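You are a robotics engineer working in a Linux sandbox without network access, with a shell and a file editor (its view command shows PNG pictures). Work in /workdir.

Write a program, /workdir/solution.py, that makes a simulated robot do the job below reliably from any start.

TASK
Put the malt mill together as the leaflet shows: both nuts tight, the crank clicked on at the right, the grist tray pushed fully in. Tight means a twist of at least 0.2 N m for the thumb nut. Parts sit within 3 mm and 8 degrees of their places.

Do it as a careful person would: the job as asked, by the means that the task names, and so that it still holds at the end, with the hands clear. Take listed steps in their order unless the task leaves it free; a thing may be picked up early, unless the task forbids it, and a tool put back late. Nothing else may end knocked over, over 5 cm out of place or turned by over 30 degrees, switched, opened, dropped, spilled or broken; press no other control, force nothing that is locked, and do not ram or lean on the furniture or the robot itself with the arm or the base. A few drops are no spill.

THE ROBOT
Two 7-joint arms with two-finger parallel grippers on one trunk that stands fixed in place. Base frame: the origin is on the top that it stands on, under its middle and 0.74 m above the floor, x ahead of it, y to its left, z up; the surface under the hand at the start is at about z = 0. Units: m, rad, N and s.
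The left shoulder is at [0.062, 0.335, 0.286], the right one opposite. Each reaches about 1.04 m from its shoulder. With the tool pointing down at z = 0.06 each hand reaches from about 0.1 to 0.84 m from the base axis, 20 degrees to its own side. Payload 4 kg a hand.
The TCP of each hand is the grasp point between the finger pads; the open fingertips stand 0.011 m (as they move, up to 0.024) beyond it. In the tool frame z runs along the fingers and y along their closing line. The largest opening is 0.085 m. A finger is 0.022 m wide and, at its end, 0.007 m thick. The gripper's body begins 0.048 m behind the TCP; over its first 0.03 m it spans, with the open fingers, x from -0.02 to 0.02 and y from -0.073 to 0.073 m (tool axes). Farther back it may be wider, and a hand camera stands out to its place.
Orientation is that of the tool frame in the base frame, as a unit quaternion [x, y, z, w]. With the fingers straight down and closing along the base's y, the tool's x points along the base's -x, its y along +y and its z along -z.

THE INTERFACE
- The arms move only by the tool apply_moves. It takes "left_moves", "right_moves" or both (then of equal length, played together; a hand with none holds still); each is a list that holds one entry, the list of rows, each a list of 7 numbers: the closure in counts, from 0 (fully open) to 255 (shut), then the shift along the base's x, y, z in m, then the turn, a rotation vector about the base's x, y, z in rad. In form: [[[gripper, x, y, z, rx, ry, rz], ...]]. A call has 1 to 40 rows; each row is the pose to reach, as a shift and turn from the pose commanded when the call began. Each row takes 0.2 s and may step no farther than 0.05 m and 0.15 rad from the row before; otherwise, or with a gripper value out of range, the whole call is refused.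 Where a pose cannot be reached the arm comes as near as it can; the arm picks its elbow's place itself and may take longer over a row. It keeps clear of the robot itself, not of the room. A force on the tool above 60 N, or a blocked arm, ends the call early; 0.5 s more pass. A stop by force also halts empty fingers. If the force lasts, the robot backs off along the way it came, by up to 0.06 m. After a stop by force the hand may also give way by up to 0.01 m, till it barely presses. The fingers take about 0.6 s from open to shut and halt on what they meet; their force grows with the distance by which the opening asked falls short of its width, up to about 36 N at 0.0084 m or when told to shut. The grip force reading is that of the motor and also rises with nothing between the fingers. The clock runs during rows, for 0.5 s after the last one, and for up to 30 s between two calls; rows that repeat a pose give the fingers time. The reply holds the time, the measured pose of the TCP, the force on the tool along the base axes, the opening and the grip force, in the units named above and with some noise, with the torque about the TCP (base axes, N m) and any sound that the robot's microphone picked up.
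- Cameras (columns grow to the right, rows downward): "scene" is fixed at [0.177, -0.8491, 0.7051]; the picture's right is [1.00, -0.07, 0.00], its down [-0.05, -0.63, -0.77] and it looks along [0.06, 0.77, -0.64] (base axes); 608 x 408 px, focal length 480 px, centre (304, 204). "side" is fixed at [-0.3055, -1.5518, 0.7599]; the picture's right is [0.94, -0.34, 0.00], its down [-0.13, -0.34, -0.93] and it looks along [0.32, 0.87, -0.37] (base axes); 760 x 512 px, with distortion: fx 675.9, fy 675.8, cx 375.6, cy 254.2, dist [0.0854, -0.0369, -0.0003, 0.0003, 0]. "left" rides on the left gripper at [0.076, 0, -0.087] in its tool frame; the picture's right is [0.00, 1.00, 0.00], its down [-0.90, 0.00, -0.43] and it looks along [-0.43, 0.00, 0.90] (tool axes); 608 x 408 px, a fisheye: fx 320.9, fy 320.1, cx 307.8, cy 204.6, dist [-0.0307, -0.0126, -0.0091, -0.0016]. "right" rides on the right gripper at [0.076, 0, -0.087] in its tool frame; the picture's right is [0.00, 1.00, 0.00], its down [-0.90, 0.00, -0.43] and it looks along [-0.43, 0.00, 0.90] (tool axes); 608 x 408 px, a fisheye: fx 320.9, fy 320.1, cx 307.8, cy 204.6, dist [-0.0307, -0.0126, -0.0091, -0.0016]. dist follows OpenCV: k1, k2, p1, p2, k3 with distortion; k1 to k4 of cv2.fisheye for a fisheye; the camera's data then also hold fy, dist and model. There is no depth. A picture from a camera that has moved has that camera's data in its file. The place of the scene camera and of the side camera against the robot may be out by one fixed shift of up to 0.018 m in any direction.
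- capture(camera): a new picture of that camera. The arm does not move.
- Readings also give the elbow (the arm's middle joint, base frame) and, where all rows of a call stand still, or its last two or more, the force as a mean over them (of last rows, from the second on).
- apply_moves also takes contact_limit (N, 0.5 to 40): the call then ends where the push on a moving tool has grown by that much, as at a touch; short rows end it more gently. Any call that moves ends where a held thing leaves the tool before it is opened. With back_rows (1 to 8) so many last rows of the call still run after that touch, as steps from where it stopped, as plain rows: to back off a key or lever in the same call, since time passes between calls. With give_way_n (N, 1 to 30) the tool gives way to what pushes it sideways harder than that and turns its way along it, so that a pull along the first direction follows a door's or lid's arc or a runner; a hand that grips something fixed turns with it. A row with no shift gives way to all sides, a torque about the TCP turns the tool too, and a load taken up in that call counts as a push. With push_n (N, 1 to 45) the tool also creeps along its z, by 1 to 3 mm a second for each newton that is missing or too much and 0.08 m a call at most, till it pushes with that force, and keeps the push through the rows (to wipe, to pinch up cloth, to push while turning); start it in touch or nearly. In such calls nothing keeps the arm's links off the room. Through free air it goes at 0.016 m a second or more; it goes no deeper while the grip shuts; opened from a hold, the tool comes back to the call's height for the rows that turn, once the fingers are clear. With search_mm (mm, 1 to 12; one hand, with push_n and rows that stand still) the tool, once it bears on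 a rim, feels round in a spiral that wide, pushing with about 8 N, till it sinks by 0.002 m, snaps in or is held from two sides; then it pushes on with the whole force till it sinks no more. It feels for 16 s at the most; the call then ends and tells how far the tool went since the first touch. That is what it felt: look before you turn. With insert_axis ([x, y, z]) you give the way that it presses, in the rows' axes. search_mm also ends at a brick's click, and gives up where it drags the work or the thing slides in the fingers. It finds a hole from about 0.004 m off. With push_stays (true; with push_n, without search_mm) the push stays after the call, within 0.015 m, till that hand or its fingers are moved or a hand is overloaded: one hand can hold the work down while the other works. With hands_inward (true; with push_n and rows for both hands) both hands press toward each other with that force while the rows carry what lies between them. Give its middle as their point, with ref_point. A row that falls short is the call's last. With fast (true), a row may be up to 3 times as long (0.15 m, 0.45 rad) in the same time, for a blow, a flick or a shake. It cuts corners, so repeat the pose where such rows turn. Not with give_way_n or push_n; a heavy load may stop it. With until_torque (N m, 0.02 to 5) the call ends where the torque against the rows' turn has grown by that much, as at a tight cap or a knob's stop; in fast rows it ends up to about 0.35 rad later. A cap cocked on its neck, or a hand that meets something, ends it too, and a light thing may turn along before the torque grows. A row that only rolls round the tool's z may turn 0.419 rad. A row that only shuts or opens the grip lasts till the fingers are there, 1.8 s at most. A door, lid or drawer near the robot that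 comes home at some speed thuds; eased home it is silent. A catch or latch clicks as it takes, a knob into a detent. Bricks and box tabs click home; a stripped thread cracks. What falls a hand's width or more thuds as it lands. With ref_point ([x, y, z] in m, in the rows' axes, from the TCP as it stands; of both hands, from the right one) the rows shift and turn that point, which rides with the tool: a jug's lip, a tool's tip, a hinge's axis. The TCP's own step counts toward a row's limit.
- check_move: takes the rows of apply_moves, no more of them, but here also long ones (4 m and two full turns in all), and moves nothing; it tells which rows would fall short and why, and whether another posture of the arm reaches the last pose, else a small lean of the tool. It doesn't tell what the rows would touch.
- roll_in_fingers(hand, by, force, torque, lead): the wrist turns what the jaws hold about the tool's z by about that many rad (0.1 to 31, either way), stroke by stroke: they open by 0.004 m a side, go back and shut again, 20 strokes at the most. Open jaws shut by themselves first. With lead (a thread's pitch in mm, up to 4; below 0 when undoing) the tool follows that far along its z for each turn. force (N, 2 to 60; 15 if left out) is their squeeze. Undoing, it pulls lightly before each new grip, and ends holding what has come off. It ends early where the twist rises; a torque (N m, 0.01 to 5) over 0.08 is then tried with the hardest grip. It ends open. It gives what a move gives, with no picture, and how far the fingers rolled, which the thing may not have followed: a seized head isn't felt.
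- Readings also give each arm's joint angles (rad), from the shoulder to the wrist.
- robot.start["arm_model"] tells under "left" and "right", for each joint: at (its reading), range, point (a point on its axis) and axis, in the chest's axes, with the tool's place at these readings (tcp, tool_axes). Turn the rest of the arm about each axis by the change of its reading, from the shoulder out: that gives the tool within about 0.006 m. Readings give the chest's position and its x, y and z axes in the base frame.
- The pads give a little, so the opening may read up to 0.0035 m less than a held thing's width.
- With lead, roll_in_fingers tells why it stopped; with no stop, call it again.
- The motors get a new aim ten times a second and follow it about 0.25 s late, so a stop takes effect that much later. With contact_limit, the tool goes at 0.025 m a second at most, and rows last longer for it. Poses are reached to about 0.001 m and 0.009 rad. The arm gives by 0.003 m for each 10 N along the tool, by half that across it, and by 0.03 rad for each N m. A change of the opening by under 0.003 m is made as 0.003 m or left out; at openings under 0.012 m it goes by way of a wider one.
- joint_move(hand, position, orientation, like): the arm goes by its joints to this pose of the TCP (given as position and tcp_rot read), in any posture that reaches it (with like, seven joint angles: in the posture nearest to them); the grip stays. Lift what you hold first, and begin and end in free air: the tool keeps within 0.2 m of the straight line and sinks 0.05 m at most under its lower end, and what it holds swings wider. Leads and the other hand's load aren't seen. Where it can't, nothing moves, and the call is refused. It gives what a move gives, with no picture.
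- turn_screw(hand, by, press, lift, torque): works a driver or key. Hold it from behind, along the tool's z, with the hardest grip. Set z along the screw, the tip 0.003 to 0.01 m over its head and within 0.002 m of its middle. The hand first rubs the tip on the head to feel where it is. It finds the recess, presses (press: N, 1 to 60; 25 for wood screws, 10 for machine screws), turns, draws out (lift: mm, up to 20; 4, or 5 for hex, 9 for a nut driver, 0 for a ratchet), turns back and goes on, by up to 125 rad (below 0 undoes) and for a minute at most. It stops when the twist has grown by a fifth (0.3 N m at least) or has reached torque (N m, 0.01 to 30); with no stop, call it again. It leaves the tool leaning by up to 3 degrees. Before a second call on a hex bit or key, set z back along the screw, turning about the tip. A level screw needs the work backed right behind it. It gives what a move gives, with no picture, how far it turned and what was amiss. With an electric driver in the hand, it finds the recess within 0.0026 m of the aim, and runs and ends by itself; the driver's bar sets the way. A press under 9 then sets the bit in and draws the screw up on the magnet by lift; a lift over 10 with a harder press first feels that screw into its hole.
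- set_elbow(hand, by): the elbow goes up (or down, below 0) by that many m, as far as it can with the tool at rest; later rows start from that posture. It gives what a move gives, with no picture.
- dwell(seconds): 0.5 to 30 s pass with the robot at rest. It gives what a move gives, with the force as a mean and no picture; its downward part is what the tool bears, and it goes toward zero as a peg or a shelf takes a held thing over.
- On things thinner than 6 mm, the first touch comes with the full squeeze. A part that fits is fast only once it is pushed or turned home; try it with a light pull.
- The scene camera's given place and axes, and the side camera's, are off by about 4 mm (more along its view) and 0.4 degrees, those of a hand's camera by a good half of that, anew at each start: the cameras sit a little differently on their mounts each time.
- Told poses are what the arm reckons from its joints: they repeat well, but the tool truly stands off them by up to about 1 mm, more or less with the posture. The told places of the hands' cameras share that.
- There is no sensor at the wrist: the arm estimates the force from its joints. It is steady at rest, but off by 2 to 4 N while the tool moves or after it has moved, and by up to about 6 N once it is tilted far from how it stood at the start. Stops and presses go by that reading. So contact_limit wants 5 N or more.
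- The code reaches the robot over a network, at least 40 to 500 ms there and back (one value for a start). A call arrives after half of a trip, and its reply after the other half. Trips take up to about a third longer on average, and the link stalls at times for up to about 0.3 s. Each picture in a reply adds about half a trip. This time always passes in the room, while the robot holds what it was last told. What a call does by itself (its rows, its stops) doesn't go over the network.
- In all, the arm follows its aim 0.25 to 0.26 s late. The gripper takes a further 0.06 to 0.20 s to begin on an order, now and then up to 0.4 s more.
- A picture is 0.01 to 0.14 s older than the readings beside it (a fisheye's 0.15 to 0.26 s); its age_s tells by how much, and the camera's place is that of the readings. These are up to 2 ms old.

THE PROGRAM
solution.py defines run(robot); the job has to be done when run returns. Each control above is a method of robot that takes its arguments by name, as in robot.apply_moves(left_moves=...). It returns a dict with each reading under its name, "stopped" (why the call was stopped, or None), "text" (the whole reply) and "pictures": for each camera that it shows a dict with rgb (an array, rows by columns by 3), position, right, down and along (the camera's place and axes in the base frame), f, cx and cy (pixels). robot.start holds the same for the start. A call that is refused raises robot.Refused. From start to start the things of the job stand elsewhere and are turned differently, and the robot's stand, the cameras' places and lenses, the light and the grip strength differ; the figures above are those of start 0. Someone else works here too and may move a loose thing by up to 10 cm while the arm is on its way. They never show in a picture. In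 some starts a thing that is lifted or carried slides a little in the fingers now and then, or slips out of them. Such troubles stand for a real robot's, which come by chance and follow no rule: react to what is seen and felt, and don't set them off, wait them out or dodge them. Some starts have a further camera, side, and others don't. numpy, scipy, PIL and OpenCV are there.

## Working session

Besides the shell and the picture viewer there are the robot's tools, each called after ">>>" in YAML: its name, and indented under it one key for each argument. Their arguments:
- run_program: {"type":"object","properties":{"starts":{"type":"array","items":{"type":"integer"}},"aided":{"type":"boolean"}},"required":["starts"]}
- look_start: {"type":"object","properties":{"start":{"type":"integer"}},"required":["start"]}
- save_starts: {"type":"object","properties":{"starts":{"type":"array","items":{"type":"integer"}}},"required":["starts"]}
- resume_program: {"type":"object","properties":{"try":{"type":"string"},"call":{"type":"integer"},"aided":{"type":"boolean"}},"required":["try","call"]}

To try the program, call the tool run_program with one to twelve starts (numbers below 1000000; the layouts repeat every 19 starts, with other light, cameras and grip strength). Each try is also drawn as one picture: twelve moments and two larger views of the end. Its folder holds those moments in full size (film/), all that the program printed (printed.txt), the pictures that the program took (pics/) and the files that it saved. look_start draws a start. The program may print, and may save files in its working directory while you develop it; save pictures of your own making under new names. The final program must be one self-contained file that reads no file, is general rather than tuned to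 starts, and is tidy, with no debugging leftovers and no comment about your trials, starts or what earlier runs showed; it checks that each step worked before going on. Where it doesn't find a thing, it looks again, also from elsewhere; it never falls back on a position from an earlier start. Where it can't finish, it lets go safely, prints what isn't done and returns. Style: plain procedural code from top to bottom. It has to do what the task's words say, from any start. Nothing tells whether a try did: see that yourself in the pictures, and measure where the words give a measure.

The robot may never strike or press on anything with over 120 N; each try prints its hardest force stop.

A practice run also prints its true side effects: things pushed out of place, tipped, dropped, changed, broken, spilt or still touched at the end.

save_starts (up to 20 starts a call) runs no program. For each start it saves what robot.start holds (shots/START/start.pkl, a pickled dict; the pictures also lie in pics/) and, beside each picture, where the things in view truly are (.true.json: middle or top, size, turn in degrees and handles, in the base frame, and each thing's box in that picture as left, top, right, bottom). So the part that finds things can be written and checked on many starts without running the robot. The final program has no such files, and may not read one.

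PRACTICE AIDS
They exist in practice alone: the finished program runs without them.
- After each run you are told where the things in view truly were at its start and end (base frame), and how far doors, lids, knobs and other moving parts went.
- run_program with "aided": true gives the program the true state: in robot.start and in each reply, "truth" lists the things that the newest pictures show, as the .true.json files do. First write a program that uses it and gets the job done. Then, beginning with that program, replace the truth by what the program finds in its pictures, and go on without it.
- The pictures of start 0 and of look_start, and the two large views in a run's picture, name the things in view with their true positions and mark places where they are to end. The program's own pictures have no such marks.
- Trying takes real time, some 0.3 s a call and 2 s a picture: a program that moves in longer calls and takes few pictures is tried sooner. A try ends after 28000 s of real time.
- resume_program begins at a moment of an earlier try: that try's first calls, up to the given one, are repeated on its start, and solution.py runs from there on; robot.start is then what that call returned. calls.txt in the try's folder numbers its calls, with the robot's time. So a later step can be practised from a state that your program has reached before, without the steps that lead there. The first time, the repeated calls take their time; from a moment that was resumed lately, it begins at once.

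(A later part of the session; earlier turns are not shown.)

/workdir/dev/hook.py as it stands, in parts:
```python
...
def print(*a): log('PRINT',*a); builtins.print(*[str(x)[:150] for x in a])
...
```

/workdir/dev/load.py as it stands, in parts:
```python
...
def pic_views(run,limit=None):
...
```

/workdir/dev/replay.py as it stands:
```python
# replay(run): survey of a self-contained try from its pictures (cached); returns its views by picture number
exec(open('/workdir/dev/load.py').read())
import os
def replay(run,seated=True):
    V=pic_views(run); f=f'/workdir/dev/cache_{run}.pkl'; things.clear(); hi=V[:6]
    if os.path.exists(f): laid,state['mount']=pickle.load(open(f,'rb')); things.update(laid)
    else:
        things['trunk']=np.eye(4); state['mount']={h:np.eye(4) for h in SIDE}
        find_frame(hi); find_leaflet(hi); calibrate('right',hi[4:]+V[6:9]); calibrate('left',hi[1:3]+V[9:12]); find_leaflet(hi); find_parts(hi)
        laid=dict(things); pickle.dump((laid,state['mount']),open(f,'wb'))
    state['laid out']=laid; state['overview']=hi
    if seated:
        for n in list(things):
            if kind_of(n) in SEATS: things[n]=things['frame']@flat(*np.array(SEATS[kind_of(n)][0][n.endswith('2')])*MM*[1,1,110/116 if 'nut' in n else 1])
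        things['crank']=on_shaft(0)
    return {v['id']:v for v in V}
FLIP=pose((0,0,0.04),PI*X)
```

```bash
cd /workdir; cat > /tmp/t9.py <<'E'
exec(open('/workdir/dev/replay.py').read())
rows=[]
for run in ('043_start210','043_start212'):
    V=list(pic_views(run)); sel=[i for i,v in enumerate(V) if np.hypot(v['tool'][0,3]-0.418,v['tool'][1,3]-0.07)<0.02 and 0.2<v['tool'][2,3]<0.26]
    print(run,[(V[i]['id'],V[i]['hand'][0],(V[i]['tool'][:3,3]*1000).round(1).tolist()) for i in sel])
    rows.append(np.hstack([cv2.resize(V[i]['rgb'][::-1,::-1,::-1][:340,110:500],(300,262)) for i in (sel[0]-2,sel[0]-1,sel[0],sel[1],sel[-1])]))
cv2.imwrite('/workdir/pics/v.png',np.vstack(rows))
E
python /tmp/t9.py
```

```text
043_start210 [(167, 'r', [416.6, 70.8, 202.6]), (384, 'r', [417.2, 68.7, 243.9]), (393, 'r', [418.8, 70.2, 243.8]), (401, 'r', [418.5, 71.3, 243.7]), (405, 'r', [416.1, 72.9, 245.3]), (476, 'r', [417.9, 69.0, 243.4])]
043_start212 [(116, 'l', [419.5, 70.4, 202.8]), (199, 'l', [398.7, 69.7, 217.6]), (524, 'l', [419.0, 68.8, 243.7]), (527, 'l', [418.6, 71.9, 243.6]), (535, 'l', [418.5, 70.5, 243.3]), (539, 'l', [419.2, 73.8, 241.9]), (547, 'l', [418.9, 72.9, 242.2]), (551, 'l', [417.8, 76.3, 241.8]), (610, 'r', [418.1, 70.4, 243.9])]
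```

View /workdir/pics/v.png

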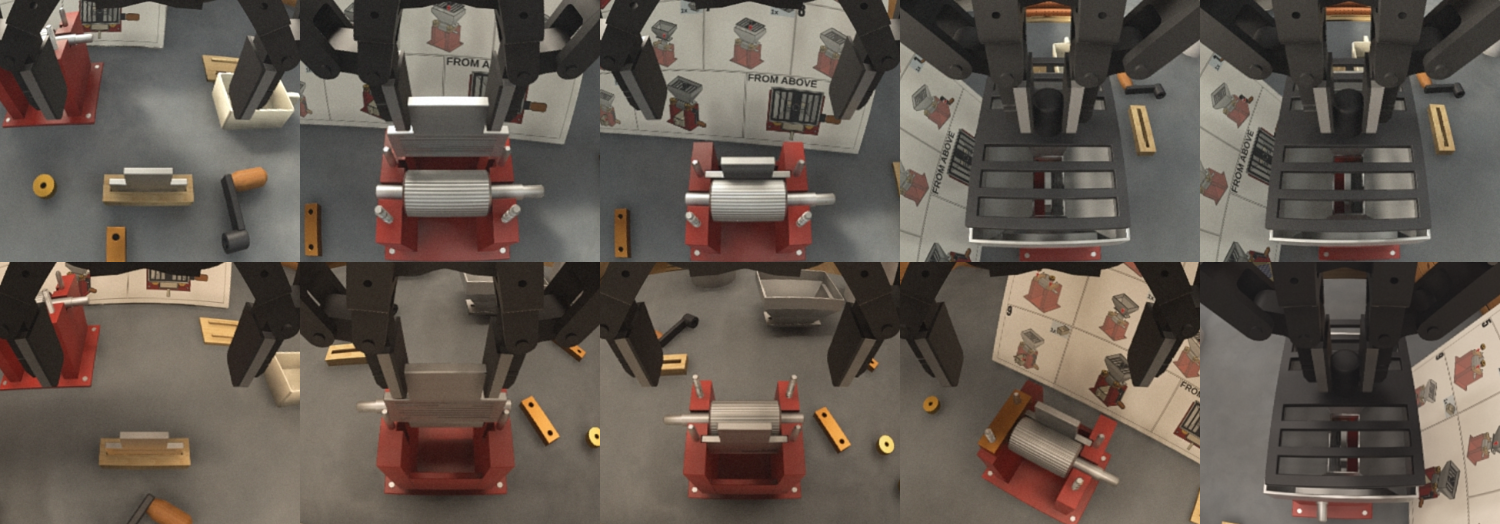

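```bash
cd /workdir; wc -l src/*.py; cat src/a_geo.py src/b_mot.py
```

```text
  231 src/a_geo.py
  244 src/b_mot.py
  271 src/c_vis.py
  169 src/d_plan.py
  270 src/e_find.py
  387 src/f_job.py
 1572 total
"""Put the malt mill together in the order of its leaflet.

The hand cameras find each part by fitting its shape to the edges in their pictures. For every part a hand and a grasp
are chosen that reach it and its seat without touching anything else. Each part is looked at before it is taken, in the
fingers, and on its seat. Shapes are written in mm; everything else is in m, rad and N.
"""
from functools import lru_cache
from heapq import heappop, heappush
from itertools import islice, product

import cv2
import numpy as np
from scipy.spatial import ConvexHull
from scipy.spatial.transform import Rotation

MM = 0.001
PI = np.pi
CELL = 0.0025
LAYER = 0.005
OPEN = 0.0853
SIDE = {"left": 1, "right": -1}
DOWN = np.diag([-1.0, 1.0, -1.0, 1.0])

state = {}      # the robot, its latest readings and what its fingers were told
things = {}     # name -> pose in the base frame; a name begins with the kind of its shape


class Stuck(Exception):
    """A step cannot be done as things stand."""


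# ---------------------------------------------------------------- poses

def pose(at=(0, 0, 0), turn=(0, 0, 0)):
    T = np.eye(4)
    T[:3, :3] = Rotation.from_rotvec(turn).as_matrix()
    T[:3, 3] = at
    return T


def flat(x, y, z=0.0, yaw=0.0):
    return pose((x, y, z), (0, 0, yaw))


def aim(at, yaw=0.0, pitch=0.0, roll=0.0):
    """A tool pose. With no angles it points down and has its camera toward the robot; pitch points it ahead."""
    return flat(*at, yaw) @ pose(turn=(0, -pitch, 0)) @ pose(turn=(roll, 0, 0)) @ DOWN


def raised(T, by):
    return flat(0, 0, by) @ T


def inv(T):
    back = np.eye(4)
    back[:3, :3] = T[:3, :3].T
    back[:3, 3] = -T[:3, :3].T @ T[:3, 3]
    return back


def apply(T, points):
    return np.asarray(points) @ T[:3, :3].T + T[:3, 3]


def turn_of(T):
    return Rotation.from_matrix(T[:3, :3]).as_rotvec()


def distance(A, B):
    return np.linalg.norm(A[:3, 3] - B[:3, 3])


def wrap(angle):
    return (angle + PI) % (2 * PI) - PI


# ---------------------------------------------------------------- shapes, as sets of convex solids

def box(x0, x1, y0, y1, z0, z1):
    return np.array(list(product((x0, x1), (y0, y1), (z0, z1)))) * MM


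def circle(axis, u, v, w, radius, sides=12):
    a = np.arange(sides) * 2 * PI / sides
    points = np.stack([u + radius * np.cos(a), v + radius * np.sin(a), np.full(sides, w)], 1) * MM
    return points if axis == "z" else points[:, [0, 2, 1]]


def rod(axis, u, v, *profile, sides=24):
    """A turned solid along y or z; the profile lists (place on the axis, radius)."""
    return np.vstack([circle(axis, u, v, w, radius, sides) for w, radius in profile])


def walls(low, high, thick):
    """Four walls from one rectangle (half x, half y, z) to another."""
    return [np.array([(s * (x - d), k * y, z) if along_y else (k * x, s * (y - d), z)
                      for (x, y, z), d, k in product((low, high), (0, thick), (1, -1))]) * MM
            for s, along_y in product((1, -1), (True, False))]


def with_mirror(solids):
    return solids + [solid * [1, -1, 1] for solid in solids]


def fingertip(width):
    """How far the fingertips stand beyond the TCP at this opening."""
    return np.sqrt(0.057 ** 2 - (width / 2 - 0.006) ** 2) - 0.0327


def fingers(width, x):
    """The fingers, their links and the palm in the tool frame; links and palm reach x mm from the closing plane."""
    h, t = width / MM / 2, fingertip(width) / MM
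    finger = np.vstack([box(-8, 8, h, h + 7, t - 37, t), box(-11, 11, h, h + 7, t - 37, t - 3),
                        box(-11, 11, h, h + 13, t - 37, t - 7)])
    links = np.vstack([box(-x, x, h, h + 14, t - 45, t - 35), box(-x, x, h, h + 33, t - 50, t - 45),
                       box(-x, x, 10, 66 + h / 4, -90, -70)])
    return with_mirror([finger, links]) + [box(-x, x, -43, 43, -100, -44)]


WRIST = [rod("z", 0, 0, (-96, 47), (-360, 51), sides=12), box(-60, 0, -22, 22, -120, -78),
         box(40, 104, -29, 29, -125, -78), box(0, 88, -49, 49, -170, -131)]

# kind -> (solids, rims of holes). The frame's origin lies on the table under the middle of the roller.
SHAPES = {
    "frame": ([box(-48, 57.5, -65.5, 65.5, 0, 4), box(46, 52, -31, 31, 4, 59)] + with_mirror([
        box(-38, 52, 31, 48.8, 4, 68), box(-38, 17.6, 31, 48.8, 68, 85.5), box(-38, -6.4, 31, 48.8, 85.5, 98),
        box(6.4, 17.6, 31, 48.8, 85.5, 98), box(17.6, 24.4, 36, 48.8, 68, 98), box(24.4, 52, 31, 48.8, 68, 98),
        rod("z", -21, 40, (98, 2.9), (126.3, 2.9), (127.5, 1.9), sides=16),
        rod("z", 21, 40, (98, 3), (118.2, 3), (122.2, 1.6), sides=16)]),
        with_mirror([circle("z", x, 58, 4.5, 3) for x in (-38, 48)])),
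    "roller": ([rod("y", 0, 0, (-30, 15), (-28, 17), (28, 17), (30, 15)), rod("y", 0, 0, (-55.6, 6), (51, 6)),
                rod("y", 0, 0, (-73.4, 3.4), (-71.4, 4.9), (-55.6, 4.9))], []),
    "plate": ([box(-2.7, 2.7, -35.6, 35.6, 0, 29.5), box(-2.7, 2.7, -20, 20, 29.5, 55.6)], []),
    "cap": ([box(-30.9, 30.9, -8.9, 8.9, 0, 11.9)], [circle("z", x, 0, z, 3.4) for x in (-21, 21) for z in (0, 11.9)]),
    "nut": ([rod("z", 0, 0, (4, 12.5), (14, 12.5)), rod("z", 0, 0, (0, 7), (4, 7))],
            [circle("z", 0, 0, z, 3.3) for z in (0, 14)]),
    "hopper": (walls((45, 61.9, 62), (45, 61.9, 83.9), 2) + walls((15, 30, 4.6), (45, 61.9, 62), 2)
               + with_mirror([box(-18, 18, 28, 48.5, 0, 4.6), box(-30, 30, 53, 60, 62, 64)])
               + [box(13, 18, -28, 28, 0, 4.6), box(-18, -13, -28, 28, 0, 4.6)],
               with_mirror([circle("z", 0, 40, 4.6, 3.3)])),
    "guard": ([box(35, 41, -58, 58, 0, 3), box(-41, -35, -58, 58, 0, 3), box(-35, 35, -12.3, 12.3, 0, 3),
               rod("z", 0, 0, (3, 7.9), (26.7, 7.9), (27.7, 6.9))]
              + with_mirror([box(-35, 35, y0, y1, 0, 3) for y0, y1 in ((21.7, 27.4), (36.8, 42.5), (52, 58))]), []),
    "crank": ([rod("y", 0, 0, (0, 10.9), (-21.8, 10.9)), box(0, 67.5, -13.5, -20.5, -8.5, 8.5),
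               rod("y", 60, 0, (-20.5, 8.2), (-25.5, 10.7), (-57.5, 10.7), (-62.5, 7.7))], [circle("y", 0, 0, 0, 5)]),
    "tray": (walls((45, 29.2, 0), (45, 29.2, 40), 2.5) + [box(-45, 45, -29.2, 29.2, 0, 2.5),
                                                         box(-69.5, -45, -3.9, 3.9, 11, 34.5)], []),
    "cradle": ([box(-26, 26, -40, 40, 0, 4), box(-15, -12, -27, 27, 4, 10), box(12, 15, -27, 27, 4, 10)], []),
    "rack": ([box(-14, 14, -43.5, 43.5, 0, 15)], [box(-3.5, 3.5, -36.5, 36.5, 15, 15)[[0, 2, 6, 4]]]),
    "leaflet": ([np.vstack([box(0, 193, -210, 210, 0, 0), box(162, 168, -210, 210, 257, 257)])], []),
    "wall": ([box(340, 500, -900, 900, 0, 600), box(270, 500, -900, 900, 290, 345)], []),
    "pipework": ([box(-160, 115, -800, -448, 0, 30), box(90, 340, -1000, -560, 0, 260)], []),
    "trunk": (with_mirror([rod("z", 62, 335, (0, 52), (240, 52), sides=12),
                           rod("z", 62, 335, (240, 75), (450, 75), sides=12)])
              + [rod("z", 0, 0, (0, 50), (150, 50), sides=12)], []),
}


def kind_of(name):
    return name.split()[0]


def build(solids, rims=(), step=0.003):
    """Points along the outer edges of a shape, each with its direction and its two faces, and the solids' planes."""
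    hulls = [ConvexHull(solid) for solid in solids]
    planes = [np.unique(hull.equations.round(7), axis=0) for hull in hulls]
    edges = [(a, b, np.zeros(3), np.zeros(3)) for rim in rims for a, b in zip(rim, np.roll(rim, 1, 0))]
    for hull in hulls:
        normals = hull.equations[:, :3]
        edges += [(*hull.points[np.delete(hull.simplices[i], k)], normals[i], normals[j])
                  for (i, k), j in np.ndenumerate(hull.neighbors) if i < j and normals[i] @ normals[j] < 0.9999]
    samples = []
    for a, b, one, other in edges:
        length = np.linalg.norm(b - a)
        count = max(1, round(length / step))
        samples += [(a + (b - a) * (i + 0.5) / count, (b - a) / length, one, other) for i in range(count)]
    points, along, one, other = np.array(samples).transpose(1, 0, 2)
    sharp = (one * other).sum(1) < 0.9
    u = np.cross(along, [0.31, 0.53, 0.79])
    u /= np.linalg.norm(u, axis=1, keepdims=True)
    a = np.arange(24)[:, None] * PI / 12
    around = points[:, None] + 0.2 * MM * (np.cos(a) * u[:, None] + np.sin(a) * np.cross(along, u)[:, None])
    buried = np.any([(around @ p[:, :3].T + p[:, 3] < 1e-6).all(2) for p in planes], 0).sum(1)
    keep = (buried < 22) & ((abs(buried - 12) > 1) | ~sharp | ~one.any(1))
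    corners = np.vstack([*solids, *(solid.mean(0) for solid in solids)])
    return {"points": points[keep], "along": along[keep], "one": one[keep], "other": other[keep], "sharp": sharp[keep],
            "planes": planes, "skin": np.vstack([corners, points[keep]]), "low": corners.min(0), "high": corners.max(0),
            "radius": np.linalg.norm(corners, axis=1).max()}


@lru_cache(None)
def shape(kind):
    coarse = {"wall": 0.012, "pipework": 0.02, "trunk": 0.02, "leaflet": 0.008}
    return build(*SHAPES[kind], step=coarse.get(kind, 0.003))


@lru_cache(None)
def hand_shape(width_mm):
    return build(fingers(width_mm * MM, 23) + WRIST, step=0.008)


@lru_cache(None)
def finger_shape(width_mm):
    return build(fingers(width_mm * MM, 12), step=0.05)


def bounds(name, T):
    """The lowest and the highest x, y and z of a thing at this pose."""
    points = apply(T, shape(kind_of(name))["skin"])
    return np.array([points.min(0), points.max(0)])


def gaps(points, body, T, far):
    """About how far each point is from a shape at this pose, up to far; below 0 where it lies in it."""
    points, apart = apply(inv(T), points), np.full(len(points), float(far))
    near = ((points > body["low"] - far) & (points < body["high"] + far)).all(1)
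    if near.any():
        apart[near] = np.min([(points[near] @ p[:, :3].T + p[:, 3]).max(1) for p in body["planes"]], 0).clip(None, far)
    return apart


def gap(one, A, other, B, far):
    """About how far two shapes at these poses are apart, up to far; below 0 where they overlap."""
    if distance(A, B) > one["radius"] + other["radius"] + far:
        return far
    return min(gaps(apply(A, one["skin"]), other, B, far).min(), gaps(apply(B, other["skin"]), one, A, far).min())


def clearance(body, T, but=(), far=0.03):
    """The gap from a shape at this pose to the nearest thing, up to far."""
    return min(gap(body, T, shape(kind_of(name)), at, far) for name, at in things.items() if name not in but)


# ---------------------------------------------------------------- moving


def call(control, **arguments):
    reply = getattr(state["robot"], control)(**arguments)
    state["readings"].update(reply)
    return reply


def reading(hand, name):
    return state["readings"][f"{hand}_{name}"]


def tool(hand):
    return pose(reading(hand, "position"), Rotation.from_quat(reading(hand, "tcp_rot")).as_rotvec())


def shoulder(hand):
    return np.array([0.062, 0.335 * SIDE[hand], 0.286])


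def wrist(hand, T):
    """The wrist's centre as seen from the shoulder."""
    return T[:3, 3] - 0.31 * T[:3, 2] - shoulder(hand)


def heading(T):
    """The tool's turn about the vertical, apart from its lean."""
    return np.arctan2(-T[1, 0] - T[0, 1], T[1, 1] - T[0, 0])


def twist_of(hand, T, near=0.0):
    """The last joint's twist for a tool pose: of those that are whole turns apart, the one nearest to near."""
    x, y, _ = wrist(hand, T)
    return near + wrap(PI - SIDE[hand] * (heading(T) - np.arctan2(y, x)) - near)


def polar(hand, T, near=0.0):
    """A tool pose as the wrist's bearing, radius and height, the last joint's twist, and the tool's lean."""
    x, y, z = wrist(hand, T)
    lean = turn_of(T @ DOWN @ flat(0, 0, 0, -heading(T)))
    return np.array([np.arctan2(y, x), np.hypot(x, y), z, twist_of(hand, T, near), *lean[:2]])


def from_polar(hand, bearing, radius, z, twist, lean_x, lean_y):
    T = pose(turn=(lean_x, lean_y, 0)) @ aim((0, 0, 0), bearing + SIDE[hand] * (PI - twist))
    T[:3, 3] = shoulder(hand) + [radius * np.cos(bearing), radius * np.sin(bearing), z] + 0.31 * T[:3, 2]
    return T


def in_reach(hand, T):
    return 0.25 < np.linalg.norm(wrist(hand, T)) < 0.722


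def strain(hand, T):
    """0 for an easy pose, more toward the ends of the arm's reach and of its twist, infinite beyond them."""
    twist, stretch = abs(twist_of(hand, T)), np.linalg.norm(wrist(hand, T))
    if not in_reach(hand, T) or twist > 2.95:
        return np.inf
    return max(0, twist - 2.5) + 8 * max(0, 0.31 - stretch, stretch - 0.66)


def fractions(steps):
    """Shares of a way that takes so many full steps, beginning and ending gently."""
    if steps <= 1:
        return np.ones(1)
    speeds = np.r_[0.35, 0.7, np.ones(max(0, int(np.ceil(steps - 2.1)))), 0.7, 0.35]
    return np.cumsum(speeds) / speeds.sum()


def line(A, B, step=0.035):
    shift, turn = B[:3, 3] - A[:3, 3], turn_of(B @ inv(A))
    shares = fractions(max(np.linalg.norm(shift) / step, np.linalg.norm(turn) / 0.13))
    return [pose(A[:3, 3] + shift * f, turn_of(pose(turn=turn * f) @ A)) for f in shares]


def arc(hand, A, B, twist):
    """A swing about the shoulder, which keeps the last joint inside its range."""
    a, b = polar(hand, A, twist), polar(hand, B)
    coarse = [from_polar(hand, *(a + (b - a) * f)) for f in np.linspace(0, 1, 11)]
    steps = 10 * max(max(distance(P, Q) / 0.033, np.linalg.norm(turn_of(Q @ inv(P))) / 0.135)
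                     for P, Q in zip(coarse, coarse[1:]))
    return [from_polar(hand, *(a + (b - a) * f)) for f in fractions(steps)]


def rows_for(hand, poses):
    A = tool(hand)
    return [[state["closure"][hand], *(T[:3, 3] - A[:3, 3]).tolist(), *turn_of(T @ inv(A)).tolist()] for T in poses]


def play(hand, poses, **options):
    """Lead the tool through the poses; returns why it was stopped, or None."""
    while poses:
        rows = rows_for(hand, poses[:40])
        count = next((i for i, row in enumerate(rows) if np.linalg.norm(row[4:]) > 2.9), len(rows))
        stopped = call("apply_moves", **{f"{hand}_moves": [rows[:count]]}, **options)["stopped"]
        poses = poses[count:]
        if stopped or (poses and distance(tool(hand), poses[0]) > 0.049):
            return stopped or "the arm fell short"
    return None


def move(hand, T, step=0.035, **options):
    return play(hand, line(tool(hand), T, step) + [T], **options)


def settle(hand, T):
    """Go to a pose nearby, and make up for what the arm falls short."""
    for _ in range(3):
        move(hand, T, 0.02)
        if distance(tool(hand), T) < 0.4 * MM and np.linalg.norm(turn_of(T @ inv(tool(hand)))) < 0.006:
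            return


def closure_for(width):
    return float(np.clip(255 * (1 - width / OPEN), 0, 255))


def set_fingers(hand, width):
    if closure_for(width) != state["closure"][hand]:
        state["closure"][hand] = closure_for(width)
        play(hand, [tool(hand)])


def room(hand, T, load=None):
    """How far the hand at this pose, and its load if it has one, are from all things."""
    if not in_reach(hand, T):
        return -1.0
    if not load:
        return clearance(hand_shape(round(reading(hand, "width") / 0.01) * 10), T)
    return min(clearance(hand_shape(round(load["width"] / MM)), T, [load["name"]]),
               clearance(shape(kind_of(load["name"])), T @ inv(load["tool"]), [load["name"]]))


def route(hand, A, B, load=None, twist=0.0):
    """Poses that swing from A to B and rise over whatever stands in the way, a load staying low; or None."""
    def bottom(T):
        return bounds(load["name"], T @ inv(load["tool"]))[0, 2] if load else T[2, 3] - 0.02

    @lru_cache(None)
    def stop(i, level):
        T = raised(across[i], level * 0.02 - bottom(across[i]))
        free = room(hand, T, load) if level >= lowest and T[2, 3] < 0.47 else -1
        if free < (at_first if i == 0 else -0.002 if i == last else 0.004):
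            return T, np.inf
        return T, 1 + 0.15 * level * bool(load) + 600 * max(0, 0.022 - free)

    across = [A] + arc(hand, A, raised(B, bottom(A) - bottom(B)), twist)
    last, lowest, at_first = len(across) - 1, 2 if load else 5, np.clip(room(hand, A, load), -0.5, 0) - 0.003
    begin, end = (max(lowest, round(bottom(T) / 0.02)) for T in (A, B))
    ways, reached = [(0, 0, begin, [])], set()
    while ways:
        cost, i, level, before = heappop(ways)
        if (i, level) == (last, end):
            return line(A, stop(0, begin)[0]) + [stop(*at)[0] for at in before] + line(stop(last, end)[0], B)
        if (i, level) not in reached:
            reached.add((i, level))
            for ahead, up in ((1, 0), (1, 1), (1, -1), (0, 1), (0, -1)):
                at = i + ahead, level + up
                if at[0] <= last and stop(*at)[1] < np.inf:
                    heappush(ways, (cost + stop(*at)[1] - ahead + 0.1 * abs(up), *at, before + [at]))
    return None


def feasible(hand, poses):
    """Whether the arm, as it stands now, can follow these poses."""
    rows = np.array(rows_for(hand, poses[::-max(3, int(np.ceil(len(poses) / 39)))][::-1]))
    for before, row in zip(rows, rows[1:]):
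        angle = np.linalg.norm(row[4:]) + 1e-9
        row[4:] = min((row[4:] * (1 + k * 2 * PI / angle) for k in (-1, 0, 1)),
                      key=lambda turn: np.linalg.norm(turn - before[4:]))
    try:
        return "every row is in reach" in state["robot"].check_move(**{f"{hand}_moves": [rows.tolist()]})["text"]
    except state["robot"].Refused:
        return False


def twist_now(hand):
    """The last joint's twist, with that of the forearm counted in."""
    joints = reading(hand, "joint angles")
    return joints[6] + wrap(2 * joints[4]) / 2 * abs(np.cos(joints[5]))


def check_hold(hand):
    """Make sure that the fingers still hold their load, and note where it is."""
    load = state["load"]
    things[load["name"]] = tool(hand) @ inv(load["tool"])
    if reading(hand, "width") < max(load["width"] / 2, load["width"] - 8 * MM):
        state["load"] = None
        raise Stuck("it slipped out of the fingers")


def clear_way(hand, T):
    """A route to a pose that the arm, as it stands and with its load, can follow; or None."""
    poses = route(hand, tool(hand), T, state["load"], twist_now(hand))
    return poses + [T] if poses and feasible(hand, poses) else None


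def travel(hand, T):
    """Go to a pose over everything that stands in the way."""
    poses = route(hand, tool(hand), T, state["load"], twist_now(hand))
    if poses is None:
        raise Stuck(f"the {hand} hand has no clear way")
    stopped = play(hand, poses + [T])
    if state["load"]:
        check_hold(hand)
    if stopped:
        raise Stuck(f"the {hand} hand was stopped on its way ({stopped})")


def by_joints(hand, T):
    """Go to a pose high above the table by the joints, into the posture with the elbow up; returns whether it could."""
    bearing, _, _, twist = polar(hand, T)[:4]
    try:
        return not call("joint_move", hand=hand, position=T[:3, 3].tolist(),
                        orientation=Rotation.from_matrix(T[:3, :3]).as_quat().tolist(),
                        like=[-SIDE[hand] * bearing, 0.1, 0.0, 1.55, 0.0, 1.5, twist])["stopped"]
    except state["robot"].Refused:
        return False


def parked(hand, lean=0.0):
    bearing = 0.95 * SIDE[hand]
    return from_polar(hand, bearing, 0.33, 0.40, 0.5, lean * np.sin(bearing), -lean * np.cos(bearing))


def park(hand):
    """Take the hand out to its own side. A wrist that has turned over is set right with the tool pointing outward."""
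    if distance(tool(hand), parked(hand)) > 0.01:
        travel(hand, parked(hand))
        for lean in (0, 0.6, 1.1):
            move(hand, parked(hand, lean))
            if by_joints(hand, parked(hand, lean)):
                break
        move(hand, parked(hand))


def use(hand):
    """Make room for this hand to work."""
    if state["busy"] != hand:
        park("left" if hand == "right" else "right")
        state["busy"] = hand
```

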